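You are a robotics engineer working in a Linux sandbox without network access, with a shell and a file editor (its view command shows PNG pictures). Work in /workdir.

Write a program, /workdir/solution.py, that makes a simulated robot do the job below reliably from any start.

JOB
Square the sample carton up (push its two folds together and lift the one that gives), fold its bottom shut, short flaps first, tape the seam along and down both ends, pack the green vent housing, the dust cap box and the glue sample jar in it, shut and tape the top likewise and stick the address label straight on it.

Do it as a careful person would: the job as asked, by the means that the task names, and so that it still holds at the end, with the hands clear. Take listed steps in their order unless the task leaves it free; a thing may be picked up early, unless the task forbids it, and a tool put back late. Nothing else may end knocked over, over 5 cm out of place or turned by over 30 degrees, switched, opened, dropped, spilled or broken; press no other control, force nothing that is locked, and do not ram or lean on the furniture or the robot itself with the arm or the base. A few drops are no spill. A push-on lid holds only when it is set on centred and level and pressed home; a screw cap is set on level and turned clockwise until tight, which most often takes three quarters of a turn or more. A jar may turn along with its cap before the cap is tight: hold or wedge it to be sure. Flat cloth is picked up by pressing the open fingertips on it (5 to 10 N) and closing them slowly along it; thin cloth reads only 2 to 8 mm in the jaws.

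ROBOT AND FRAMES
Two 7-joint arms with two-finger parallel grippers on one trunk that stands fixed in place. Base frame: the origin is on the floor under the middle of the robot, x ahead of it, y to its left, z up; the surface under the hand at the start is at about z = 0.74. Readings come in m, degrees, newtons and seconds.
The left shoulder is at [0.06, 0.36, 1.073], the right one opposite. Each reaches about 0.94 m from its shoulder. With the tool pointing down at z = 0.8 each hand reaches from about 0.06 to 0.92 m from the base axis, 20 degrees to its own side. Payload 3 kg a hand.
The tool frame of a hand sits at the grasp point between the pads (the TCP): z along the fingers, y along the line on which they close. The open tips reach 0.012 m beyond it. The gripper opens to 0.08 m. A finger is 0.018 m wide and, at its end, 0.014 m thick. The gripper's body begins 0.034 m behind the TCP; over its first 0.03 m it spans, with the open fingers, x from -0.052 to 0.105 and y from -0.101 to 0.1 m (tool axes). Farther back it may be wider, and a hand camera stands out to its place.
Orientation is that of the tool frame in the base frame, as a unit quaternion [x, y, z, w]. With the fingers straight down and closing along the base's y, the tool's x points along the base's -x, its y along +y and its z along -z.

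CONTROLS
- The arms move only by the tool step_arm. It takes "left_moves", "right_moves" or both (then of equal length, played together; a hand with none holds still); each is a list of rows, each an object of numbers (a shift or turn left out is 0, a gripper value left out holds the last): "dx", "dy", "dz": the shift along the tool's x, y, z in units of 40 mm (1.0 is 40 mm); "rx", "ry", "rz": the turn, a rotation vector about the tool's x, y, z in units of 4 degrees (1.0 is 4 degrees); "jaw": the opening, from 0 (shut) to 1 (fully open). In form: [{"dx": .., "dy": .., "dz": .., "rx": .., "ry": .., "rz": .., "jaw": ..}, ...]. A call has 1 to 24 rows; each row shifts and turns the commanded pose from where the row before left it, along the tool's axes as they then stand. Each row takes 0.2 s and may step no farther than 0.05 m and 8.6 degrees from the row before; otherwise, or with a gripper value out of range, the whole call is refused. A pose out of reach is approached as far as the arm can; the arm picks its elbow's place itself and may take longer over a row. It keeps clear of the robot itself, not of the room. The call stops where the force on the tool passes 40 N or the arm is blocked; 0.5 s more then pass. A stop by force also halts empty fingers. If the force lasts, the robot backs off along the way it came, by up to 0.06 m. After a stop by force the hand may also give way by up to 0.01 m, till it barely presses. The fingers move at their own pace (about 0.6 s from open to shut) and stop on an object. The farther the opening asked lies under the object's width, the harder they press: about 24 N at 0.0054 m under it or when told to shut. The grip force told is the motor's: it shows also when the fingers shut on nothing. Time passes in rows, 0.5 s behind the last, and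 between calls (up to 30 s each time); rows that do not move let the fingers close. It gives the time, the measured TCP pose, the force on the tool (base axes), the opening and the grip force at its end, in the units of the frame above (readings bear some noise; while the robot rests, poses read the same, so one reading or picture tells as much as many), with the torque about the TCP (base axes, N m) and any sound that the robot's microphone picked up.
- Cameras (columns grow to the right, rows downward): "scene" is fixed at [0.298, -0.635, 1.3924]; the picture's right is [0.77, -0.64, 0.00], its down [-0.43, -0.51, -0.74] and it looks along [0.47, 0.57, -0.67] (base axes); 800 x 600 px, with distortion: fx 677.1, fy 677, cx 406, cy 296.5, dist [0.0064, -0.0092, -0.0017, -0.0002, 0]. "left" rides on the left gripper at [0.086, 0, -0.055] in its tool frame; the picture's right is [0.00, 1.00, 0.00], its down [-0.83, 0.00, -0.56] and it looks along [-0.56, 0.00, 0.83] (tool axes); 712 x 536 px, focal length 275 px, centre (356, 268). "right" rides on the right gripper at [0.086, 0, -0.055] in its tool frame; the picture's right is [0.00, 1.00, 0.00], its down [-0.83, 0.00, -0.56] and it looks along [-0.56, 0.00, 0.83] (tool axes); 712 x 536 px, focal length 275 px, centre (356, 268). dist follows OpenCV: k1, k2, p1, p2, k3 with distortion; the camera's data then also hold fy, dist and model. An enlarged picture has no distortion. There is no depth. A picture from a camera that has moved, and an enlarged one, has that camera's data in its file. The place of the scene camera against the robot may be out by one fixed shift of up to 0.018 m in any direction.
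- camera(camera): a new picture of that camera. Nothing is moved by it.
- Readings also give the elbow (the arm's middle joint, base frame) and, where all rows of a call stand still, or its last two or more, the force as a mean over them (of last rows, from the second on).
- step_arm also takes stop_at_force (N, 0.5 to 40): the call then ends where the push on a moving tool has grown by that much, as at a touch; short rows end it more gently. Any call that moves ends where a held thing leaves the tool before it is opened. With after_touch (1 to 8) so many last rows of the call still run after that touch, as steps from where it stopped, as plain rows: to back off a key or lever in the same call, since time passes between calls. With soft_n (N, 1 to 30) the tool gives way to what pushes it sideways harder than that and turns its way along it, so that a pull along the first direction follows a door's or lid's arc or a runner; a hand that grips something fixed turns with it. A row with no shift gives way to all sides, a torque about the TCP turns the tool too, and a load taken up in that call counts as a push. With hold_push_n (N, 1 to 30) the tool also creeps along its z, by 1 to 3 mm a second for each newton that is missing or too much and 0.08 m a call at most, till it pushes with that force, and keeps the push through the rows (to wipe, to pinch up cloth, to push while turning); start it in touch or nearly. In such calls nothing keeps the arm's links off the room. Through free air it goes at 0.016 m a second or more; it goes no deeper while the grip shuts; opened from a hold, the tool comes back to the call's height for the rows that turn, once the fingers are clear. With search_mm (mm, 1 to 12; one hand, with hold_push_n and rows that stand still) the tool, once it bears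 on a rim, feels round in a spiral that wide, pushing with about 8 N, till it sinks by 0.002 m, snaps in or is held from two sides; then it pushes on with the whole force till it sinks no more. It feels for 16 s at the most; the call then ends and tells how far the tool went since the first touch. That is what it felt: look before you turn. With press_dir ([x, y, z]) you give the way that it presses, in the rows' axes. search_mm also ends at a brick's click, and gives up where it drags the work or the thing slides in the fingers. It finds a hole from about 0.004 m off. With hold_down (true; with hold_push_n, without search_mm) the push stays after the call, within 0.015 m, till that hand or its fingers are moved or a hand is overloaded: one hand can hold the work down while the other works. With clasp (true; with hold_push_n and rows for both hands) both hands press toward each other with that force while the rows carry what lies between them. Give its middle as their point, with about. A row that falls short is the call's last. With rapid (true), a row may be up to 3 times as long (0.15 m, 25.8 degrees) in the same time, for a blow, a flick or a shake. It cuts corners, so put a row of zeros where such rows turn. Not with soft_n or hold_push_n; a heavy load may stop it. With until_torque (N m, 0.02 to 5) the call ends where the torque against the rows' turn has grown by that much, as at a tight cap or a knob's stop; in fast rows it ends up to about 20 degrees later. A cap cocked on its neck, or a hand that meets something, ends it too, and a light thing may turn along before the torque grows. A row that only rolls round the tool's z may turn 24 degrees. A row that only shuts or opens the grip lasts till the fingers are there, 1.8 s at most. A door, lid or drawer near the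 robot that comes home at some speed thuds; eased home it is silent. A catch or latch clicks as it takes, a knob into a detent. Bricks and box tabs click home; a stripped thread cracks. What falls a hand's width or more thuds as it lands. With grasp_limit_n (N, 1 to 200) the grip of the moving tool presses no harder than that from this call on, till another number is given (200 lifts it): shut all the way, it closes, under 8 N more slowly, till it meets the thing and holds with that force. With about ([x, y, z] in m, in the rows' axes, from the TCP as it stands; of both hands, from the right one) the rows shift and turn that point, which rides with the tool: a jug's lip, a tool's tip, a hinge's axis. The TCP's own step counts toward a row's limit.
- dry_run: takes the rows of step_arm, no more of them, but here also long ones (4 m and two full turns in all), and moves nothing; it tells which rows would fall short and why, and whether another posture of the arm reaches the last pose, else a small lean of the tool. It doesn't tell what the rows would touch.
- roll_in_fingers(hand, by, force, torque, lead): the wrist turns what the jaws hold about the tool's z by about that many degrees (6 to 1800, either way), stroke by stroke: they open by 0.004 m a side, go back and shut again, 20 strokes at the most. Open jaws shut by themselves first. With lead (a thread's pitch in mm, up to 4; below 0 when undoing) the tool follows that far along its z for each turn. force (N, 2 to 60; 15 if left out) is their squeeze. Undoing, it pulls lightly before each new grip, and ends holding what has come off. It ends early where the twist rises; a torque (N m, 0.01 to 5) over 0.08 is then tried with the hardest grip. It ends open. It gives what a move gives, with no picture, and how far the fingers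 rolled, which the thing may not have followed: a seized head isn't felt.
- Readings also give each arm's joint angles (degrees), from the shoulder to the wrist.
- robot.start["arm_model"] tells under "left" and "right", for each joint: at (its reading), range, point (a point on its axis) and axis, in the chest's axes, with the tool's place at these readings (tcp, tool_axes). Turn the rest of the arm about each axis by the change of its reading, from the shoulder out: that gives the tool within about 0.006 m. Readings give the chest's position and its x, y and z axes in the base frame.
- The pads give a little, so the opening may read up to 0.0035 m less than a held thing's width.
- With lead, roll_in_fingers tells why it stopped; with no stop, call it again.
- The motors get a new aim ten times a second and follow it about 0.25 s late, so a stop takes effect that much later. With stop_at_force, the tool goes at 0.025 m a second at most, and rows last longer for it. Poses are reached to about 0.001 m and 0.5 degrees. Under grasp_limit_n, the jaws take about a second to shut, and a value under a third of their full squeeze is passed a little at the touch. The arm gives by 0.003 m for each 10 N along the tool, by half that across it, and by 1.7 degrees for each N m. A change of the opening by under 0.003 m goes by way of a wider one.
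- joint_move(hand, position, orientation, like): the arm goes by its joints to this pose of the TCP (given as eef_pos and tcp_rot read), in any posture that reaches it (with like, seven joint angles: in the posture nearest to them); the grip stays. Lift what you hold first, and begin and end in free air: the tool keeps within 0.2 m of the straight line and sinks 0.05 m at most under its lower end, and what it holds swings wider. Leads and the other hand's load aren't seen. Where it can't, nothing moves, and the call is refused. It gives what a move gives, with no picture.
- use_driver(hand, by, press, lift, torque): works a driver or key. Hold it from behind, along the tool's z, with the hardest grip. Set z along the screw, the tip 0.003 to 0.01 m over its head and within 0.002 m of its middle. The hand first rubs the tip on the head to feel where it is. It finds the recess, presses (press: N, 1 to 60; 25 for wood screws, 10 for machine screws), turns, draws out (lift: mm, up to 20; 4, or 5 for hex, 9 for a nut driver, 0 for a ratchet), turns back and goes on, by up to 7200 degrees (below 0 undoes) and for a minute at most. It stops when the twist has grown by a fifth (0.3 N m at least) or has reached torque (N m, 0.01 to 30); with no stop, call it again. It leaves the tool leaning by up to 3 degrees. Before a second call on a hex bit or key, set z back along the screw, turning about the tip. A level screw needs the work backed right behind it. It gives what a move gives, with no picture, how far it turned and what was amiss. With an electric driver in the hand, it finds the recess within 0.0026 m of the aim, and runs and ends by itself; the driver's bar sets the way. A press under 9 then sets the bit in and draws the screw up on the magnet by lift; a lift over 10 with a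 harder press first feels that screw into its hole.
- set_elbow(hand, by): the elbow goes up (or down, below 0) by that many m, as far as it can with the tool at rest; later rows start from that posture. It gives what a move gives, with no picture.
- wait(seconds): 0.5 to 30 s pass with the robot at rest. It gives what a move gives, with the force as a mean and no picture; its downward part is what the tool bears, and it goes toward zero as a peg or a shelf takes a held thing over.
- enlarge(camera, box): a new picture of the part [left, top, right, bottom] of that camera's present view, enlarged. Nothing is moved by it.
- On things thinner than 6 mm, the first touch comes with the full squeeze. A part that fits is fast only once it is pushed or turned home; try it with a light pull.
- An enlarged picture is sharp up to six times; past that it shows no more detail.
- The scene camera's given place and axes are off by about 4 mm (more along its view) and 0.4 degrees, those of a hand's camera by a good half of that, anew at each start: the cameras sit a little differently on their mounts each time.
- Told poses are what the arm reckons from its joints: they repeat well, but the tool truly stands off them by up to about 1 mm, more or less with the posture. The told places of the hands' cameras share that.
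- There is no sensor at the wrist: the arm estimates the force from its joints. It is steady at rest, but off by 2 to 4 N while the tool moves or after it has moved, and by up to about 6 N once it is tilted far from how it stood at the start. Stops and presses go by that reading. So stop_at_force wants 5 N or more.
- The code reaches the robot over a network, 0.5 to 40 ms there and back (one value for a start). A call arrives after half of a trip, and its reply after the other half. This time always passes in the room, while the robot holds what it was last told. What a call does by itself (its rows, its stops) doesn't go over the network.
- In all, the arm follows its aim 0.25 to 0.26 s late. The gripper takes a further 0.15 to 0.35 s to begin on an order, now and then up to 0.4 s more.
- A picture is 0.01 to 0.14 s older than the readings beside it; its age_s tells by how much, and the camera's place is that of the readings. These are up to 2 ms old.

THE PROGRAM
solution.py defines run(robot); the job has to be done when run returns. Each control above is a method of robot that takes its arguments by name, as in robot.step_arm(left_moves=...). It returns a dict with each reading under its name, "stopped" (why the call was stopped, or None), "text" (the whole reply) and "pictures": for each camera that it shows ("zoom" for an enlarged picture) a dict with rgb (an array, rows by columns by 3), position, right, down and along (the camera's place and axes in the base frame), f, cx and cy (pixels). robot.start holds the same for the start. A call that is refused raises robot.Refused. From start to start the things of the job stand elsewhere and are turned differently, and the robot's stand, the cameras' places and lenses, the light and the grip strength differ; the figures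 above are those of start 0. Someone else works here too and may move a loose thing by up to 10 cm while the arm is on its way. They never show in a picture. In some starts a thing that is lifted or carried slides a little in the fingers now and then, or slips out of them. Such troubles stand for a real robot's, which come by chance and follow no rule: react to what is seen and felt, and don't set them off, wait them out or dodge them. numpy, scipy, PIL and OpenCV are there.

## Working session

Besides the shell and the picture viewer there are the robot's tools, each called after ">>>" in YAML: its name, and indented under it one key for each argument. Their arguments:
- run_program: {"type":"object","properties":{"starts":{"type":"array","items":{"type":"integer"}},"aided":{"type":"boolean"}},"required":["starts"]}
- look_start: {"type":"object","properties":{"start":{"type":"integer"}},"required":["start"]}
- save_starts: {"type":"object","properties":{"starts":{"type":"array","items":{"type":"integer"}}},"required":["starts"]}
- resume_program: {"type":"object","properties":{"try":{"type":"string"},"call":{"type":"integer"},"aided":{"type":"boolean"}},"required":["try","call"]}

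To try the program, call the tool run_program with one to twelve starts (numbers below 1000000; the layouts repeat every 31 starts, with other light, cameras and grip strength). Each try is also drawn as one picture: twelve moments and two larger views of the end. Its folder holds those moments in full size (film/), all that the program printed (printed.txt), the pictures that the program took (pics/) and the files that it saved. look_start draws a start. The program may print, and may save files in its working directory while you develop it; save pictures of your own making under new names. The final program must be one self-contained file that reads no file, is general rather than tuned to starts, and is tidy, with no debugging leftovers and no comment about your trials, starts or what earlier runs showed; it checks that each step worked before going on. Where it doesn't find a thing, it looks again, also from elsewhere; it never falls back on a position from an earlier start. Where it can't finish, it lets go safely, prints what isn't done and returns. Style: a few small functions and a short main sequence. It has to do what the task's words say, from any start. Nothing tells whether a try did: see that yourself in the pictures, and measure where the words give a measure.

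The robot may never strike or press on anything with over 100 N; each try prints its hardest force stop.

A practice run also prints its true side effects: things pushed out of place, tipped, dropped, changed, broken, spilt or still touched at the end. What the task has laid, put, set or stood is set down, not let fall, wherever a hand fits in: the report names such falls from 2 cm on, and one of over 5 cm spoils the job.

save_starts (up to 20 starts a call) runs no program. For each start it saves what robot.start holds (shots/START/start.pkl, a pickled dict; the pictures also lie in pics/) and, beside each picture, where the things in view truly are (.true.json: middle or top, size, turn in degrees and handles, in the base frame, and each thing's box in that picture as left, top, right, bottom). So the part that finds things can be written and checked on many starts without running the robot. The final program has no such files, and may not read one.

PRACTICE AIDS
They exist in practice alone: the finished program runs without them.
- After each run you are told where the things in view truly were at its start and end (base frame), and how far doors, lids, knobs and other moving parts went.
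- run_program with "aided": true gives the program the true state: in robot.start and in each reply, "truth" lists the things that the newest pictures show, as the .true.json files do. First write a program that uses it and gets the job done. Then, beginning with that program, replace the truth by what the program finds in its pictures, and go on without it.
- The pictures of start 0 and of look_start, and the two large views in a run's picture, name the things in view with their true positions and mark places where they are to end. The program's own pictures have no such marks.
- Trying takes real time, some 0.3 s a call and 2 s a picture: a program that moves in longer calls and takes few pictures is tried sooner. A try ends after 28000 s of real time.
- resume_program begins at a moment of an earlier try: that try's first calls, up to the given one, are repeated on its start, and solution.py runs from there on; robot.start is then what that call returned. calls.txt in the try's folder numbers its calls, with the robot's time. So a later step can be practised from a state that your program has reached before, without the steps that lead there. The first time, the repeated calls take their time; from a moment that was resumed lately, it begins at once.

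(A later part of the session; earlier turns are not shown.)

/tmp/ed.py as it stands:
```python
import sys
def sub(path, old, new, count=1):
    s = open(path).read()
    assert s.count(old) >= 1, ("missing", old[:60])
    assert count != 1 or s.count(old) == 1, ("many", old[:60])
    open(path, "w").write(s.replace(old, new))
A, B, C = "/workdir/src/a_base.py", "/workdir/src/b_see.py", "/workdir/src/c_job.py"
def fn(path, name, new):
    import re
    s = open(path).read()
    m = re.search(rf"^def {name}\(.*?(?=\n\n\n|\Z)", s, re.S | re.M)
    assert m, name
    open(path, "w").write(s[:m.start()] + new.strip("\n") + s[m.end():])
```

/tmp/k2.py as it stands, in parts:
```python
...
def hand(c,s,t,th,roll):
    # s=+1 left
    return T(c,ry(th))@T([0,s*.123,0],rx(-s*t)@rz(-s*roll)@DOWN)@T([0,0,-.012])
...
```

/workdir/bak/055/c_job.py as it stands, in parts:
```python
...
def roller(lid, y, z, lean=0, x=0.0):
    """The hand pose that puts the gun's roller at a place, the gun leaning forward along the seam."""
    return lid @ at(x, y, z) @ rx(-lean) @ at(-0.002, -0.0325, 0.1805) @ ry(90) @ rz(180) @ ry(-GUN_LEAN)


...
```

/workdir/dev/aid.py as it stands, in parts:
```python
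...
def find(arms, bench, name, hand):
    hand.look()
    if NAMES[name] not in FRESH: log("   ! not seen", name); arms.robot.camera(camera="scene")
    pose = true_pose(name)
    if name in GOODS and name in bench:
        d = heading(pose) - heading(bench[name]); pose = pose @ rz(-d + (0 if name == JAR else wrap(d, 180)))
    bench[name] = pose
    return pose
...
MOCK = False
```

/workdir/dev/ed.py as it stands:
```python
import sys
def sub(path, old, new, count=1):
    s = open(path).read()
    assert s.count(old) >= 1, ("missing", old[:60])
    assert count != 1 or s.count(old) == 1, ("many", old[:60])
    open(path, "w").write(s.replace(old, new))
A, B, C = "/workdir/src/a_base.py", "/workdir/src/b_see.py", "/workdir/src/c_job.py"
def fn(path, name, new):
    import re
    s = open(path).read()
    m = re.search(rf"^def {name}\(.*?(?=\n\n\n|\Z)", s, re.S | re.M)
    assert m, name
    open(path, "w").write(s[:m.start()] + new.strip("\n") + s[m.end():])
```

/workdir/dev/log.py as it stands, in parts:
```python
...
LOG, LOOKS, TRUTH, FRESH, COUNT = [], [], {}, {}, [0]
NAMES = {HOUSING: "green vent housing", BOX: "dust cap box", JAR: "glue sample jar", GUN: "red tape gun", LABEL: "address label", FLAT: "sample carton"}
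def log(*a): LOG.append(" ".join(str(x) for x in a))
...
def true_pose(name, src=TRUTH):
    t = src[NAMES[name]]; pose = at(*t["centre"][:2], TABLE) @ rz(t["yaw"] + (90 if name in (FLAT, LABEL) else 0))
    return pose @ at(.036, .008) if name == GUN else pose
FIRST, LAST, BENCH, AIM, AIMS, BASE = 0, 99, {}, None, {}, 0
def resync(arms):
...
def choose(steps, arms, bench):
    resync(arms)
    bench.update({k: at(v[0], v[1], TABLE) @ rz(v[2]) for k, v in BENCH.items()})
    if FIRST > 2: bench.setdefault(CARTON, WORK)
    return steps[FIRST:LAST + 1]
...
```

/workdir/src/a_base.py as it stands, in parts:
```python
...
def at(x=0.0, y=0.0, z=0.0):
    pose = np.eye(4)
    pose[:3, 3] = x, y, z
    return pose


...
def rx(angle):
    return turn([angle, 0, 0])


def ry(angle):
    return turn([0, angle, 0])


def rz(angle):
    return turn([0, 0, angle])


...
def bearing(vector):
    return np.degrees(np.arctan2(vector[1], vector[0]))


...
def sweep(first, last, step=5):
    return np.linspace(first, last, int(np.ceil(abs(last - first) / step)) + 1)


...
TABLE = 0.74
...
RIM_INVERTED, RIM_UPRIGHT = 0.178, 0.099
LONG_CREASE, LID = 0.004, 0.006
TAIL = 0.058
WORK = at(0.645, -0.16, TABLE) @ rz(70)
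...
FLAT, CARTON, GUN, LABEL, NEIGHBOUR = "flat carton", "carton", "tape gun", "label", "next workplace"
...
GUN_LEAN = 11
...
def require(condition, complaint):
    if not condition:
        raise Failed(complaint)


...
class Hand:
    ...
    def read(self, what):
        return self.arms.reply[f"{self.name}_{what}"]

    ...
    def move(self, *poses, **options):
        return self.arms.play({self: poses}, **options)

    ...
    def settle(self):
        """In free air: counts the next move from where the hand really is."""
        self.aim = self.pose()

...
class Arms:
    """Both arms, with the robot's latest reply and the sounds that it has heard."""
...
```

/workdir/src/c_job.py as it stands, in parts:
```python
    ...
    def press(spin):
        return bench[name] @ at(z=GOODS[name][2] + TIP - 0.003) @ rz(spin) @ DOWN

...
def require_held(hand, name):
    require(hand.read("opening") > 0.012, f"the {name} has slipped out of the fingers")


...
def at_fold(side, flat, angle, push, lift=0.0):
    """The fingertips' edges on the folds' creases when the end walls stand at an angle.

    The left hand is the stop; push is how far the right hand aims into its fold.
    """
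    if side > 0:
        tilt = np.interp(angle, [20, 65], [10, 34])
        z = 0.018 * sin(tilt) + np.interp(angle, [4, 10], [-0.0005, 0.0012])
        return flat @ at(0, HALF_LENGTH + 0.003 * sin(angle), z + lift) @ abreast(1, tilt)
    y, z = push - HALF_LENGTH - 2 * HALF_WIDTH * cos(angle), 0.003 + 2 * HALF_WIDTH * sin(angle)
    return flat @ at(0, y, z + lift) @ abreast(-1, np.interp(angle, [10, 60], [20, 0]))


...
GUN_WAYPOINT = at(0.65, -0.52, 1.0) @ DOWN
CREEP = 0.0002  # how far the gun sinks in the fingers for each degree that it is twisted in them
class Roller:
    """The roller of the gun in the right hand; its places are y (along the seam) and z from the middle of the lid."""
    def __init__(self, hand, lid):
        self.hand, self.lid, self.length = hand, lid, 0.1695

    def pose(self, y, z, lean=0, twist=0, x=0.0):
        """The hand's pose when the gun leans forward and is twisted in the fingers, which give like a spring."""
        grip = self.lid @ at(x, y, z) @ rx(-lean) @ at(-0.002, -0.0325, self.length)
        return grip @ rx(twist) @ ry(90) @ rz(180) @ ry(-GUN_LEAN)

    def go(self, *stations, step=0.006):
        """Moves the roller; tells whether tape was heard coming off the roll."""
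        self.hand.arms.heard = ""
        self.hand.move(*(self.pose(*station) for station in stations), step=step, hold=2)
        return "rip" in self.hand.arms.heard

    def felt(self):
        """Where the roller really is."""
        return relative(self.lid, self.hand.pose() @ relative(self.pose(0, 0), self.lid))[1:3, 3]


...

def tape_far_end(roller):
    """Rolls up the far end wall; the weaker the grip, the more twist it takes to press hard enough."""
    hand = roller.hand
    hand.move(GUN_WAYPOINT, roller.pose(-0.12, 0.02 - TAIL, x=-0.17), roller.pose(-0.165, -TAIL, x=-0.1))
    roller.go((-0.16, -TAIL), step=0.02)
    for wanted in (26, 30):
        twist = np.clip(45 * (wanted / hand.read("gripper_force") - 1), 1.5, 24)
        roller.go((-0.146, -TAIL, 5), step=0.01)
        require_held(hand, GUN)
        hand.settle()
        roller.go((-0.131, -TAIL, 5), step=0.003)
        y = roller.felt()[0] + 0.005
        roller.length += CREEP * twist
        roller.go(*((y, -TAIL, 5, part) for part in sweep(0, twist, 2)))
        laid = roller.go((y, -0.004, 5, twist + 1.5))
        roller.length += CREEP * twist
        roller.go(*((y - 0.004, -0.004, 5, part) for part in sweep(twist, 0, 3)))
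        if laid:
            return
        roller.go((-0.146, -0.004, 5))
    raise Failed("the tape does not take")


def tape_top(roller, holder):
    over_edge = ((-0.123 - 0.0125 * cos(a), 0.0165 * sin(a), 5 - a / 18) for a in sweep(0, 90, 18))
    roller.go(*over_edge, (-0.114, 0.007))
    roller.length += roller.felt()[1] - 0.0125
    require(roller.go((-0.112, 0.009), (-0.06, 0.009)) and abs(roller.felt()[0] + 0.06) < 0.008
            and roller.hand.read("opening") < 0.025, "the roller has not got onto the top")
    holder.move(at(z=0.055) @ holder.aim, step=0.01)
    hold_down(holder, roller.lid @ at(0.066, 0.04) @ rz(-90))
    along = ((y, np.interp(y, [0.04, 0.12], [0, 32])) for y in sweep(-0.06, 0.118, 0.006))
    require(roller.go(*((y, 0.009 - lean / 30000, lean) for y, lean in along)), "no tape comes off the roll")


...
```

View /workdir/v/m.jpg

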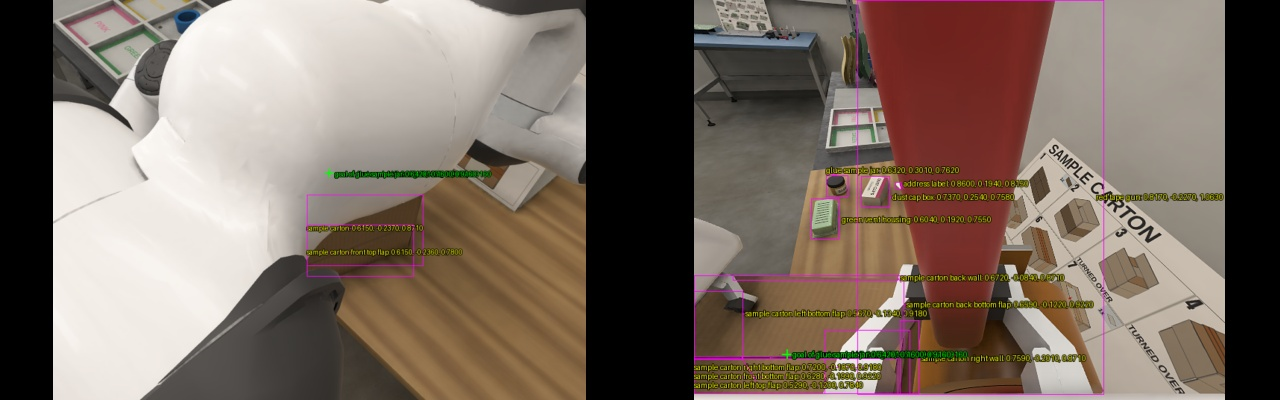

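```bash
cd /workdir && python3 - <<'EOF'
exec(open('/workdir/dev/ed.py').read())
sub(C,'return grip @ rx(twist) @ ry(90) @ rz(180) @ ry(-GUN_LEAN)','return grip @ ry(90) @ rz(180) @ ry(-GUN_LEAN) @ rz(twist)')
sub('/workdir/dev/log.py','''    t = src[NAMES[name]]; pose =''','''    if name == FLAT and "left wall" in src and src is TRUTH and not MOCK:
        a, b = (np.array(src[n]["centre"]) for n in ("left wall", "back wall")); return at(a[0], a[1], TABLE) @ rz(bearing(a - b) - 90) @ at(0, -.04)
    t = src[NAMES[name]]; pose =''')
sub('/workdir/dev/log.py','FIRST, LAST, BENCH, AIM, AIMS, BASE = 0, 99, {}, None, {}, 0','FIRST, LAST, BENCH, AIM, AIMS, BASE, MOCK = 0, 99, {}, None, {}, 0, False')
sub('/workdir/dev/aid.py','if NAMES[name] not in FRESH:','if name != FLAT and NAMES[name] not in FRESH:')
EOF
cat > dev/x1.py <<'EOF'
def _run(robot):
    arms = Arms(robot); bench = {}; choose([], arms, bench); hand = arms.right; lid = WORK @ at(z=RIM_INVERTED + LID)
    r = Roller(hand, lid)
    def yawed(a): r.lid = lid @ at(0, -.1355) @ rz(a) @ at(0, .1355); log("yaw", a)
    r.go((-.146, -TAIL, 3), step=.01); hand.settle()
    for a in (-6, -3, 0, 3, 6):
        yawed(a); r.go((-.139, -TAIL, 3), (-.133, -TAIL, 3), step=.003)
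    for a in (0, 2.5, -2.5):
        yawed(a); r.go((-.142, -TAIL, 3), (-.1305, -TAIL, 3), (-.1305, -TAIL, 3, 5), (-.1305, -TAIL, 3, 10))
        got = [r.go((-.1305, z, 3, 10.5 + i / 3)) for i, z in enumerate((-.048, -.038, -.028, -.004))]
        if any(got): break
        r.go((-.135, -.004, 3, 5), (-.135, -.004, 3, 0), (-.142, -.004, 3, 0))
EOF
./rs 060_start45 @79 9 aid dev/x1.py
```

```text
runs/060_start45 call 79
```

>>> resume_program:
  try: "060_start45"
  call: 79

```text
start 45: the program ran to its end; ended at 216 s after 11 calls; force stops 0; side effects: lab carton back bottom is still touched; lab carton front bottom is still touched; lab gun is still touched; picture: runs/061_start45/film.png
truly, at the start (base frame, m): sample carton middle [0.664, -0.089, 0.742], turned -83.0 degrees; green vent housing middle [0.681, 0.118, 0.755], turned 88.0 degrees; sample carton inside top [0.619, -0.095, 0.823], turned -83.0 degrees; dust cap box middle [0.737, 0.254, 0.758], turned -112.0 degrees; glue sample jar middle [0.632, 0.301, 0.762], turned 67.0 degrees; address label middle [0.86, 0.194, 0.815], turned -66.0 degrees; sample carton back bottom flap middle [0.593, -0.259, 0.751], turned to 0.0 degrees (shut 90.0, open 0.0); sample carton back wall middle [0.683, -0.248, 0.751], turned to 178.0 degrees (shut 90.0, open 0.0); sample carton right bottom flap middle [0.602, -0.299, 0.745], turned to -0.0 degrees (shut 90.0, open 0.0); sample carton front bottom flap middle [0.573, -0.101, 0.742], turned to 0.0 degrees (shut 90.0, open 0.0); sample carton right wall middle [0.689, -0.288, 0.745], turned to 2.0 degrees (shut 90.0, open 0.0); sample carton left bottom flap middle [0.572, -0.06, 0.748], turned to 0.0 degrees (shut 90.0, open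 0.0); sample carton left wall middle [0.659, -0.049, 0.748], turned to 2.0 degrees (shut 90.0, open 0.0); sample carton back top flap middle [0.774, -0.237, 0.751], turned to 0.0 degrees (shut 90.0, open 0.0); sample carton right top flap middle [0.775, -0.277, 0.745], turned to -0.0 degrees (shut 90.0, open 0.0); sample carton front top flap middle [0.754, -0.078, 0.742], turned to 0.0 degrees (shut 90.0, open 0.0)
truly, at the end (base frame, m): sample carton middle [0.615, -0.237, 0.871], turned -19.0 degrees; green vent housing middle [0.604, 0.192, 0.755], turned 90.0 degrees; dust cap box middle [0.737, 0.254, 0.758], turned -112.0 degrees; glue sample jar middle [0.632, 0.301, 0.762], turned 67.0 degrees; address label middle [0.86, 0.194, 0.815], turned -66.0 degrees; sample carton left bottom flap middle [0.567, -0.134, 0.918], turned to 90.1 degrees (shut 90.0, open 0.0); red tape gun middle [0.809, -0.222, 1.06], turned -67.0 degrees; sample carton front bottom flap middle [0.628, -0.199, 0.922], turned to 90.3 degrees (shut 90.0, open 0.0); sample carton back bottom flap middle [0.659, -0.122, 0.922], turned to 90.3 degrees (shut 90.0, open 0.0); sample carton left wall middle [0.529, -0.119, 0.871], turned to 88.8 degrees (shut 90.0, open 0.0); sample carton back wall middle [0.672, -0.084, 0.871], turned to 91.2 degrees (shut 90.0, open 0.0); sample carton right bottom flap middle [0.72, -0.187, 0.918], turned to 90.3 degrees (shut 90.0, open 0.0); sample carton left top flap middle [0.529, -0.119, 0.784], turned to 0.0 degrees (shut 90.0, open 0.0); sample carton front top flap middle [0.615, -0.236, 0.78], turned to 1.2 degrees (shut 90.0, open 0.0); sample carton back top flap middle [0.672, -0.084, 0.78], turned to 0.6 degrees (shut 90.0, open 0.0);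 sample carton right top flap middle [0.759, -0.201, 0.784], turned to -0.0 degrees (shut 90.0, open 0.0)
truly, parts that move: sample carton back bottom flap turns from 90 (shut) to 0 (open) degrees: 0 at the start, 0 to 90.3 on the way, 90.3 at the end; sample carton back wall turns from 90 (shut) to 0 (open) degrees: 178 at the start, 47.8 to 178 on the way, 91.2 at the end; sample carton right bottom flap turns from 90 (shut) to 0 (open) degrees: -0 at the start, -7.7 to 149.5 on the way, 90.3 at the end; sample carton front bottom flap turns from 90 (shut) to 0 (open) degrees: 0 at the start, 0 to 90.3 on the way, 90.3 at the end; sample carton right wall turns from 90 (shut) to 0 (open) degrees: 2 at the start, 2 to 132.2 on the way, 88.8 at the end; sample carton left bottom flap turns from 90 (shut) to 0 (open) degrees: 0 at the start, -7.4 to 143.2 on the way, 90.1 at the end; sample carton left wall turns from 90 (shut) to 0 (open) degrees: 2 at the start, 2 to 132.2 on the way, 88.8 at the end; sample carton back top flap turns from 90 (shut) to 0 (open) degrees: 0 at the start, 0 to 1.4 on the way, 0.6 at the end
```

```bash
cd /workdir && ./lg | sed 's/ len.*//; s/ R\[[^]]*\]//'
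```

```text
#80 198s  e-1,0,0 F-2,1,-1 o22.1 aim -146.0,-58.0 felt [-145.2  -57.7] rot -0.11
yaw -6
#81 200s  e1,0,0 F1,-1,-1 o22.1 aim -133.0,-58.0 felt [-136.4  -58. ] rot -0.76
yaw -3
#82 202s  e1,0,0 F2,-2,-1 o22.1 aim -133.0,-58.0 felt [-135.8  -58.3] rot -0.68
yaw 0
#83 204s  e1,0,0 F1,-3,-2 o22.1 aim -133.0,-58.0 felt [-135.5  -57.8] rot -0.57
yaw 3
#84 206s  e1,0,1 F2,-1,-2 o22.1 aim -133.0,-58.0 felt [-136.4  -57.5] rot -0.81
yaw 6
#85 208s  e1,0,1 F2,-1,-2 o22.1 aim -133.0,-58.0 felt [-136.7  -57.8] rot -0.78
yaw 0
#86 210s  e2,0,1 F4,-2,-2 o24.7 aim -130.5,-58.0 felt [-109.2  -52. ] rot -1.97
   ! 87  heard: rip
#87 211s  e1,0,1 F2,-4,-2 o25.2 aim -130.5,-48.0 felt [-106.4  -41.9] rot -1.71
#88 213s  e1,-1,1 F2,-3,-3 o25.2 aim -130.5,-38.0 felt [-105.5  -31. ] rot -1.59
   ! 89  heard: rip
#89 214s  e1,0,1 F5,-3,-3 o25.5 aim -130.5,-28.0 felt [-104.9  -21.6] rot -1.76
   ! 90  heard: rip
#90 216s  e1,0,1 F5,-3,-4 o25.5 aim -130.5,-4.0 felt [-104.2    2.9] rot -1.85
```

```bash
cd /workdir; cat > dev/x1.py <<'EOF'
def _run(robot):
    arms = Arms(robot); bench = {}; choose([], arms, bench); hand = arms.right; lid = WORK @ at(z=RIM_INVERTED + LID)
    r = Roller(hand, lid)
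    def yawed(a): r.lid = lid @ at(0, -.1355) @ rz(a) @ at(0, .1355); log("yaw", a)
    r.go((-.146, -.07, 3), step=.01); hand.settle()
    for a in (6, -6, 4.5, -4.5, 3.2, -3.2, 2.2, -2.2, 1.4, -1.4, .7, -.7):
        yawed(a); r.go((-.139, -.07, 3), (-.1305, -.07, 3), (-.1305, -.07, 3, 5), (-.1305, -.07, 3, 9))
        if r.go((-.1305, -.058, 3, 10)): break
        r.go((-.135, -.058, 3, 5), (-.135, -.058, 3, 0), (-.139, -.058, 3, 0))
    yawed(8)
    for z in (-.046, -.034, -.022, -.01): r.go((-.1305, z, 3, 11))
EOF
./rs 060_start45 @79 9 aid dev/x1.py
```

```text
runs/060_start45 call 79
```

>>> resume_program:
  try: "060_start45"
  call: 79

```text
start 45: the program ran to its end; ended at 266 s after 41 calls; force stops 0; side effects: lab carton back bottom is still touched; lab carton front bottom is still touched; lab gun is still touched; picture: runs/062_start45/film.png
truly, at the start (base frame, m): sample carton middle [0.664, -0.089, 0.742], turned -83.0 degrees; green vent housing middle [0.681, 0.118, 0.755], turned 88.0 degrees; sample carton inside top [0.619, -0.095, 0.823], turned -83.0 degrees; dust cap box middle [0.737, 0.254, 0.758], turned -112.0 degrees; glue sample jar middle [0.632, 0.301, 0.762], turned 67.0 degrees; address label middle [0.86, 0.194, 0.815], turned -66.0 degrees; sample carton back bottom flap middle [0.593, -0.259, 0.751], turned to 0.0 degrees (shut 90.0, open 0.0); sample carton back wall middle [0.683, -0.248, 0.751], turned to 178.0 degrees (shut 90.0, open 0.0); sample carton right bottom flap middle [0.602, -0.299, 0.745], turned to -0.0 degrees (shut 90.0, open 0.0); sample carton front bottom flap middle [0.573, -0.101, 0.742], turned to 0.0 degrees (shut 90.0, open 0.0); sample carton right wall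 middle [0.689, -0.288, 0.745], turned to 2.0 degrees (shut 90.0, open 0.0); sample carton left bottom flap middle [0.572, -0.06, 0.748], turned to 0.0 degrees (shut 90.0, open 0.0); sample carton left wall middle [0.659, -0.049, 0.748], turned to 2.0 degrees (shut 90.0, open 0.0); sample carton back top flap middle [0.774, -0.237, 0.751], turned to 0.0 degrees (shut 90.0, open 0.0); sample carton right top flap middle [0.775, -0.277, 0.745], turned to -0.0 degrees (shut 90.0, open 0.0); sample carton front top flap middle [0.754, -0.078, 0.742], turned to 0.0 degrees (shut 90.0, open 0.0)
truly, at the end (base frame, m): sample carton middle [0.615, -0.237, 0.871], turned -19.0 degrees; green vent housing middle [0.604, 0.192, 0.755], turned 90.0 degrees; sample carton inside top [0.642, -0.16, 0.916], turned -19.0 degrees; address label middle [0.86, 0.194, 0.815], turned -66.0 degrees; sample carton left bottom flap middle [0.567, -0.134, 0.918], turned to 90.1 degrees (shut 90.0, open 0.0); sample carton front bottom flap middle [0.628, -0.198, 0.922], turned to 90.3 degrees (shut 90.0, open 0.0); sample carton back bottom flap middle [0.659, -0.122, 0.922], turned to 90.3 degrees (shut 90.0, open 0.0); sample carton left wall middle [0.529, -0.119, 0.871], turned to 88.8 degrees (shut 90.0, open 0.0); red tape gun middle [0.812, -0.223, 1.009], turned -67.0 degrees; sample carton right bottom flap middle [0.72, -0.187, 0.918], turned to 90.2 degrees (shut 90.0, open 0.0); sample carton left top flap middle [0.529, -0.119, 0.784], turned to 0.0 degrees (shut 90.0, open 0.0); sample carton front top flap middle [0.615, -0.236, 0.78], turned to 1.2 degrees (shut 90.0, open 0.0); sample carton right wall middle [0.759, -0.201, 0.871], turned to 88.8 degrees (shut 90.0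, open 0.0); leaflet middle [1.048, -0.161, 0.873], turned -93.0 degrees
truly, parts that move: sample carton back bottom flap turns from 90 (shut) to 0 (open) degrees: 0 at the start, 0 to 90.3 on the way, 90.3 at the end; sample carton back wall turns from 90 (shut) to 0 (open) degrees: 178 at the start, 91.2 to 178 on the way, 91.2 at the end; sample carton right bottom flap turns from 90 (shut) to 0 (open) degrees: -0 at the start, -0 to 90.3 on the way, 90.2 at the end; sample carton front bottom flap turns from 90 (shut) to 0 (open) degrees: 0 at the start, 0 to 90.3 on the way, 90.3 at the end; sample carton right wall turns from 90 (shut) to 0 (open) degrees: 2 at the start, 2 to 88.8 on the way, 88.8 at the end; sample carton left bottom flap turns from 90 (shut) to 0 (open) degrees: 0 at the start, 0 to 90.1 on the way, 90.1 at the end; sample carton left wall turns from 90 (shut) to 0 (open) degrees: 2 at the start, 2 to 88.8 on the way, 88.8 at the end; sample carton back top flap turns from 90 (shut) to 0 (open) degrees: 0 at the start, 0 to 0 on the way, 0 at the end
```

```bash
cd /workdir && ./lg | sed 's/ len.*//; s/ R\[[^]]*\]//' | grep -v "aim -139\|,-70.0 felt"
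```

```text
yaw 6
#82 201s  e2,-2,0 F4,-2,-4 o24.7 aim -130.5,-58.0 felt [-108.   -53.1] rot -1.22
yaw -6
#85 207s  e2,-1,-1 F2,-2,-2 o25.5 aim -130.5,-58.0 felt [-107.9  -53.6] rot -1.33
yaw 4.5
#88 212s  e2,-1,0 F3,-2,-2 o25.0 aim -130.5,-58.0 felt [-108.5  -52.8] rot -1.42
yaw -4.5
#91 217s  e3,0,1 F2,-1,-1 o25.2 aim -130.5,-58.0 felt [-108.5  -52.2] rot -1.40
yaw 3.2
#94 222s  e3,-1,1 F2,-2,-3 o25.0 aim -130.5,-58.0 felt [-108.2  -51.8] rot -1.17
yaw -3.2
#97 227s  e2,0,0 F3,-1,-1 o25.2 aim -130.5,-58.0 felt [-107.4  -52.6] rot -1.22
yaw 2.2
#100 233s  e3,-1,0 F1,-2,-4 o25.0 aim -130.5,-58.0 felt [-108.6  -52.9] rot -1.09
yaw -2.2
#103 238s  e3,0,1 F2,-1,-3 o25.2 aim -130.5,-58.0 felt [-108.2  -52. ] rot -1.26
yaw 1.4
#106 243s  e3,0,0 F3,-1,-3 o25.0 aim -130.5,-58.0 felt [-108.4  -52.4] rot -1.14
yaw -1.4
#109 248s  e3,0,0 F1,-1,-3 o25.0 aim -130.5,-58.0 felt [-108.1  -52.3] rot -1.12
yaw 0.7
#112 253s  e3,0,1 F3,-3,-2 o24.7 aim -130.5,-58.0 felt [-108.7  -52.2] rot -1.31
yaw -0.7
#115 259s  e3,-1,0 F2,-1,-1 o24.7 aim -130.5,-58.0 felt [-108.9  -52.5] rot -1.22
yaw 8
#117 262s  e3,0,0 F1,-1,-3 o25.2 aim -130.5,-46.0 felt [-106.1  -39.6] rot -1.23
#118 263s  e4,0,0 F1,-2,-4 o25.2 aim -130.5,-34.0 felt [-105.8  -27.9] rot -1.08
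#119 264s  e3,0,0 F3,-1,-3 o25.2 aim -130.5,-22.0 felt [-105.8  -16. ] rot -1.13
#120 266s  e3,0,-1 F2,-2,-3 o25.2 aim -130.5,-10.0 felt [-105.6   -4.7] rot -1.13
```

```bash
cd /workdir; python3 - <<'EOF'
exec(open('/workdir/dev/ed.py').read())
sub(C,'self.hand, self.lid, self.length = hand, lid, 0.1695','self.hand, self.lid, self.length, self.yaw = hand, lid, 0.1695, 0')
sub(C,'at(x, y, z) @ rx(-lean) @ at(-0.002','at(x, y, z) @ rz(self.yaw) @ rx(-lean) @ at(-0.002')
fn(C,'tape_far_end','''def tape_far_end(roller):
    """Rolls up the far end wall. The roller has to lie flat, and the weaker the grip, the more twist it takes to press."""
    hand = roller.hand
    hand.move(GUN_WAYPOINT, roller.pose(-0.12, 0.02 - TAIL, x=-0.17), roller.pose(-0.165, -TAIL, x=-0.1))
    roller.go((-0.16, -TAIL), (-0.146, -TAIL, 3), step=0.015)
    require_held(hand, GUN)
    hand.settle()
    roller.go((-0.131, -TAIL, 3), step=0.003)
    y, z = roller.felt()[0] + 0.005, -TAIL - 0.004
    twist = np.interp(hand.read("gripper_force"), [17, 20, 25, 30], [20, 15, 8, 3])
    roller.length += CREEP * twist
    roller.go(*((y, z, 3, part) for part in sweep(0, twist, 2)))
    for roller.yaw in (0, -2.5, 2.5, 0):
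        z, twist = z + 0.01, twist + 1
        if roller.go((y, z - 0.009, 3, twist), (y, z, 3, twist)):
            break
    laid = roller.go((y, -0.004, 3, twist + 1))
    roller.length += CREEP * twist
    roller.go(*((y - 0.004, -0.004, 3, part) for part in sweep(twist, 0, 3)))
    require(laid, "the tape does not take")
''')
sub(C,'5 - a / 18','3 - a / 30')
sub(C,'np.interp(angle, [4, 10], [-0.0005, 0.0012])','np.interp(angle, [4, 10, 30], [-0.0005, 0.0012, 0.003])')
EOF
./mk aid
```

```text
(no output)
```

>>> run_program:
  starts: [45,51,65]
  aided: true

```text
start 45: the program ran to its end; ended at 209 s after 87 calls; force stops 0; side effects: lab carton back bottom is still touched; lab carton front bottom is still touched; lab gun is still touched; picture: runs/063_start45/film.png
truly, at the start (base frame, m): sample carton middle [0.664, -0.089, 0.742], turned -83.0 degrees; green vent housing middle [0.681, 0.118, 0.755], turned 88.0 degrees; sample carton inside top [0.619, -0.095, 0.823], turned -83.0 degrees; dust cap box middle [0.737, 0.254, 0.758], turned -112.0 degrees; glue sample jar middle [0.632, 0.301, 0.762], turned 67.0 degrees; address label middle [0.86, 0.194, 0.815], turned -66.0 degrees; sample carton back bottom flap middle [0.593, -0.259, 0.751], turned to 0.0 degrees (shut 90.0, open 0.0); sample carton back wall middle [0.683, -0.248, 0.751], turned to 178.0 degrees (shut 90.0, open 0.0); sample carton right bottom flap middle [0.602, -0.299, 0.745], turned to -0.0 degrees (shut 90.0, open 0.0); sample carton front bottom flap middle [0.573, -0.101, 0.742], turned to 0.0 degrees (shut 90.0, open 0.0); sample carton right wall middle [0.689, -0.288, 0.745], turned to 2.0 degrees (shut 90.0, open 0.0); sample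 carton left bottom flap middle [0.572, -0.06, 0.748], turned to 0.0 degrees (shut 90.0, open 0.0); sample carton left wall middle [0.659, -0.049, 0.748], turned to 2.0 degrees (shut 90.0, open 0.0); sample carton back top flap middle [0.774, -0.237, 0.751], turned to 0.0 degrees (shut 90.0, open 0.0); sample carton right top flap middle [0.775, -0.277, 0.745], turned to -0.0 degrees (shut 90.0, open 0.0); sample carton front top flap middle [0.754, -0.078, 0.742], turned to 0.0 degrees (shut 90.0, open 0.0)
truly, at the end (base frame, m): sample carton middle [0.614, -0.237, 0.871], turned -20.0 degrees; green vent housing middle [0.603, 0.192, 0.755], turned 90.0 degrees; sample carton inside top [0.642, -0.16, 0.916], turned -20.0 degrees; dust cap box middle [0.737, 0.254, 0.758], turned -112.0 degrees; glue sample jar middle [0.632, 0.301, 0.762], turned 67.0 degrees; sample carton left bottom flap middle [0.567, -0.134, 0.918], turned to 90.1 degrees (shut 90.0, open 0.0); red tape gun middle [0.81, -0.224, 1.059], turned -74.0 degrees; sample carton front bottom flap middle [0.628, -0.199, 0.922], turned to 90.3 degrees (shut 90.0, open 0.0); sample carton back bottom flap middle [0.659, -0.123, 0.922], turned to 90.3 degrees (shut 90.0, open 0.0); sample carton left wall middle [0.529, -0.12, 0.871], turned to 88.6 degrees (shut 90.0, open 0.0); sample carton back wall middle [0.672, -0.084, 0.871], turned to 91.4 degrees (shut 90.0, open 0.0); sample carton right bottom flap middle [0.72, -0.187, 0.918], turned to 90.1 degrees (shut 90.0, open 0.0); sample carton left top flap middle [0.529, -0.12, 0.784], turned to 0.0 degrees (shut 90.0, open 0.0); sample carton front top flap middle [0.615, -0.236, 0.78], turned to 1.4 degrees (shut 90.0, open 0.0); sample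 carton back top flap middle [0.672, -0.085, 0.78], turned to 0.3 degrees (shut 90.0, open 0.0); sample carton right wall middle [0.758, -0.202, 0.871], turned to 88.6 degrees (shut 90.0, open 0.0)
truly, parts that move: sample carton back bottom flap turns from 90 (shut) to 0 (open) degrees: 0 at the start, 0 to 90.3 on the way, 90.3 at the end; sample carton back wall turns from 90 (shut) to 0 (open) degrees: 178 at the start, 47.5 to 178 on the way, 91.4 at the end; sample carton right bottom flap turns from 90 (shut) to 0 (open) degrees: -0 at the start, -7.7 to 148.8 on the way, 90.1 at the end; sample carton front bottom flap turns from 90 (shut) to 0 (open) degrees: 0 at the start, 0 to 90.3 on the way, 90.3 at the end; sample carton right wall turns from 90 (shut) to 0 (open) degrees: 2 at the start, 2 to 132.5 on the way, 88.6 at the end; sample carton left bottom flap turns from 90 (shut) to 0 (open) degrees: 0 at the start, -7.8 to 144.1 on the way, 90.1 at the end; sample carton left wall turns from 90 (shut) to 0 (open) degrees: 2 at the start, 2 to 132.5 on the way, 88.6 at the end; sample carton back top flap turns from 90 (shut) to 0 (open) degrees: 0 at the start, 0 to 0.9 on the way, 0.3 at the end
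Stopped: the tape does not take. Not done: tape the bottom, turn the carton over, pack the goods, fold the top, tape the top, stick the label on.

start 51: the program ran to its end; ended at 245 s after 107 calls; force stops 0; side effects: lab carton back bottom is still touched; lab carton front bottom is still touched; lab gun is still touched; picture: runs/063_start51/film.png
truly, at the start (base frame, m): sample carton middle [0.686, -0.203, 0.742], turned -56.0 degrees; green vent housing middle [0.629, 0.038, 0.755], turned -83.0 degrees; sample carton inside top [0.648, -0.227, 0.823], turned -56.0 degrees; dust cap box middle [0.776, 0.229, 0.758], turned -166.0 degrees; glue sample jar middle [0.708, 0.016, 0.762], turned -12.0 degrees; address label middle [0.79, 0.048, 0.815], turned -91.0 degrees; label feeder middle [0.816, 0.047, 0.777], turned -91.0 degrees; sample carton left bottom flap middle [0.591, -0.218, 0.748], turned to 0.0 degrees (shut 90.0, open 0.0); sample carton front bottom flap middle [0.61, -0.253, 0.742], turned to 0.0 degrees (shut 90.0, open 0.0); sample carton left wall middle [0.664, -0.169, 0.748], turned to 2.0 degrees (shut 90.0, open 0.0); sample carton back bottom flap middle [0.698, -0.387, 0.751], turned to 0.0 degrees (shut 90.0, open 0.0); sample carton left top flap middle [0.736, -0.121, 0.748], turned to 0.0 degrees (shut 90.0, open 0.0); sample carton right bottom flap middle [0.723, -0.418, 0.745], turned to -0.0 degrees (shut 90.0, open 0.0)
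truly, at the end (base frame, m): sample carton middle [0.617, -0.237, 0.871], turned -19.0 degrees; green vent housing middle [0.652, 0.192, 0.755], turned -120.0 degrees; sample carton inside top [0.644, -0.16, 0.916], turned -19.0 degrees; dust cap box middle [0.776, 0.229, 0.758], turned -166.0 degrees; glue sample jar middle [0.603, 0.288, 0.762], turned 90.0 degrees; address label middle [0.79, 0.048, 0.815], turned -91.0 degrees; sample carton left bottom flap middle [0.568, -0.134, 0.918], turned to 90.1 degrees (shut 90.0, open 0.0); red tape gun middle [0.811, -0.224, 1.064], turned -76.0 degrees; sample carton front bottom flap middle [0.63, -0.199, 0.922], turned to 90.3 degrees (shut 90.0, open 0.0); sample carton back bottom flap middle [0.659, -0.122, 0.922], turned to 90.3 degrees (shut 90.0, open 0.0); sample carton left wall middle [0.53, -0.12, 0.871], turned to 89.1 degrees (shut 90.0, open 0.0); sample carton back wall middle [0.673, -0.084, 0.871], turned to 90.9 degrees (shut 90.0, open 0.0); sample carton right bottom flap middle [0.722, -0.187, 0.918], turned to 90.1 degrees (shut 90.0, open 0.0); sample carton left top flap middle [0.531, -0.121, 0.784], turned to 1.3 degrees (shut 90.0, open 0.0); sample carton front top flap middle [0.617, -0.237, 0.78], turned to 0.7 degrees (shut 90.0, open 0.0); sample carton back top flap middle [0.673, -0.084, 0.78], turned to 0.7 degrees (shut 90.0, open 0.0)
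truly, parts that move: sample carton left bottom flap turns from 90 (shut) to 0 (open) degrees: 0 at the start, -7.7 to 145.6 on the way, 90.1 at the end; sample carton front bottom flap turns from 90 (shut) to 0 (open) degrees: 0 at the start, 0 to 90.3 on the way, 90.3 at the end; sample carton left wall turns from 90 (shut) to 0 (open) degrees: 2 at the start, 2 to 134.8 on the way, 89.1 at the end; sample carton back bottom flap turns from 90 (shut) to 0 (open) degrees: 0 at the start, 0 to 90.3 on the way, 90.3 at the end; sample carton left top flap turns from 90 (shut) to 0 (open) degrees: 0 at the start, 0 to 4.8 on the way, 1.3 at the end; sample carton right bottom flap turns from 90 (shut) to 0 (open) degrees: -0 at the start, -7.5 to 147.5 on the way, 90.1 at the end; sample carton back wall turns from 90 (shut) to 0 (open) degrees: 178 at the start, 45.2 to 178 on the way, 90.9 at the end; sample carton back top flap turns from 90 (shut) to 0 (open) degrees: 0 at the start, -1.9 to 1 on the way, 0.7 at the end
Stopped: the tape does not take. Not done: tape the bottom, turn the carton over, pack the goods, fold the top, tape the top, stick the label on.

start 65: the program ran to its end; ended at 15 s after 11 calls; force stops 1, the hardest at 40 N; side effects: lab housing is still touched; picture: runs/063_start65/film.png
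truly, at the start (base frame, m): sample carton middle [0.674, -0.219, 0.742], turned -83.0 degrees; green vent housing middle [0.757, -0.021, 0.755], turned -141.0 degrees; sample carton inside top [0.629, -0.224, 0.823], turned -83.0 degrees; dust cap box middle [0.732, 0.163, 0.758], turned -107.0 degrees; glue sample jar middle [0.613, 0.22, 0.762], turned 107.0 degrees; address label middle [0.915, 0.064, 0.815], turned -96.0 degrees; sample carton front bottom flap middle [0.583, -0.23, 0.742], turned to 0.0 degrees (shut 90.0, open 0.0); sample carton left bottom flap middle [0.582, -0.189, 0.748], turned to 0.0 degrees (shut 90.0, open 0.0); sample carton back bottom flap middle [0.602, -0.388, 0.751], turned to 0.0 degrees (shut 90.0, open 0.0); sample carton right bottom flap middle [0.61, -0.428, 0.745], turned to -0.0 degrees (shut 90.0, open 0.0); sample carton left wall middle [0.669, -0.179, 0.748], turned to 2.0 degrees (shut 90.0, open 0.0); sample carton back wall middle [0.692, -0.378, 0.751], turned to 178.0 degrees (shut 90.0, open 0.0); sample carton right wall middle [0.697, -0.418, 0.745], turned to 2.0 degrees (shut 90.0, open 0.0); sample carton left top flap middle [0.756, -0.169, 0.748], turned to 0.0 degrees (shut 90.0, open 0.0); sample carton front top flap middle [0.764, -0.208, 0.742], turned to 0.0 degrees (shut 90.0, open 0.0); sample carton back top flap middle [0.783, -0.367, 0.751], turned to 0.0 degrees (shut 90.0, open 0.0)
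truly, at the end (base frame, m): green vent housing middle [0.798, 0.023, 0.755], turned -141.0 degrees; sample carton inside top [0.629, -0.224, 0.823], turned -83.0 degrees; dust cap box middle [0.732, 0.163, 0.758], turned -107.0 degrees; glue sample jar middle [0.613, 0.22, 0.762], turned 107.0 degrees; address label middle [0.915, 0.064, 0.815], turned -96.0 degrees; sample carton left top flap middle [0.756, -0.169, 0.748], turned to 0.0 degrees (shut 90.0, open 0.0); sample carton left wall middle [0.669, -0.179, 0.748], turned to 2.0 degrees (shut 90.0, open 0.0); sample carton front top flap middle [0.764, -0.208, 0.742], turned to 0.0 degrees (shut 90.0, open 0.0); label feeder middle [0.941, 0.061, 0.777], turned -96.0 degrees; sample carton left bottom flap middle [0.582, -0.189, 0.748], turned to 0.0 degrees (shut 90.0, open 0.0); sample carton front bottom flap middle [0.583, -0.23, 0.742], turned to 0.0 degrees (shut 90.0, open 0.0); sample carton back top flap middle [0.783, -0.367, 0.751], turned to 0.0 degrees (shut 90.0, open 0.0); leaflet middle [1.026, -0.248, 0.873], turned -83.0 degrees; sample carton right bottom flap middle [0.61, -0.428, 0.745], turned to -0.0 degrees (shut 90.0, open 0.0); sample carton back wall middle [0.692, -0.378, 0.751], turned to 178.0 degrees (shut 90.0, open 0.0); sample carton back bottom flap middle [0.602, -0.388, 0.751], turned to 0.0 degrees (shut 90.0, open 0.0)
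truly, parts that move: sample carton front bottom flap turns from 90 (shut) to 0 (open) degrees: 0 at the start, 0 to 0 on the way, 0 at the end; sample carton left bottom flap turns from 90 (shut) to 0 (open) degrees: 0 at the start, 0 to 0 on the way, 0 at the end; sample carton back bottom flap turns from 90 (shut) to 0 (open) degrees: 0 at the start, 0 to 0 on the way, 0 at the end; sample carton right bottom flap turns from 90 (shut) to 0 (open) degrees: -0 at the start, -0 to -0 on the way, -0 at the end; sample carton left wall turns from 90 (shut) to 0 (open) degrees: 2 at the start, 2 to 2 on the way, 2 at the end; sample carton back wall turns from 90 (shut) to 0 (open) degrees: 178 at the start, 178 to 178 on the way, 178 at the end; sample carton right wall turns from 90 (shut) to 0 (open) degrees: 2 at the start, 2 to 2 on the way, 2 at the end; sample carton left top flap turns from 90 (shut) to 0 (open) degrees: 0 at the start, 0 to 0 on the way, 0 at the end
Stopped: stopped in row 1 (left hand): the force on the tool passed its limit at 40 N (the readings are from after the stop); the commanded pose is now the measured one. Not done: clear the work area, square the carton up, fold the bottom, tape the bottom, turn the carton over, pack the goods, fold the top, tape the top, stick the label on.
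```

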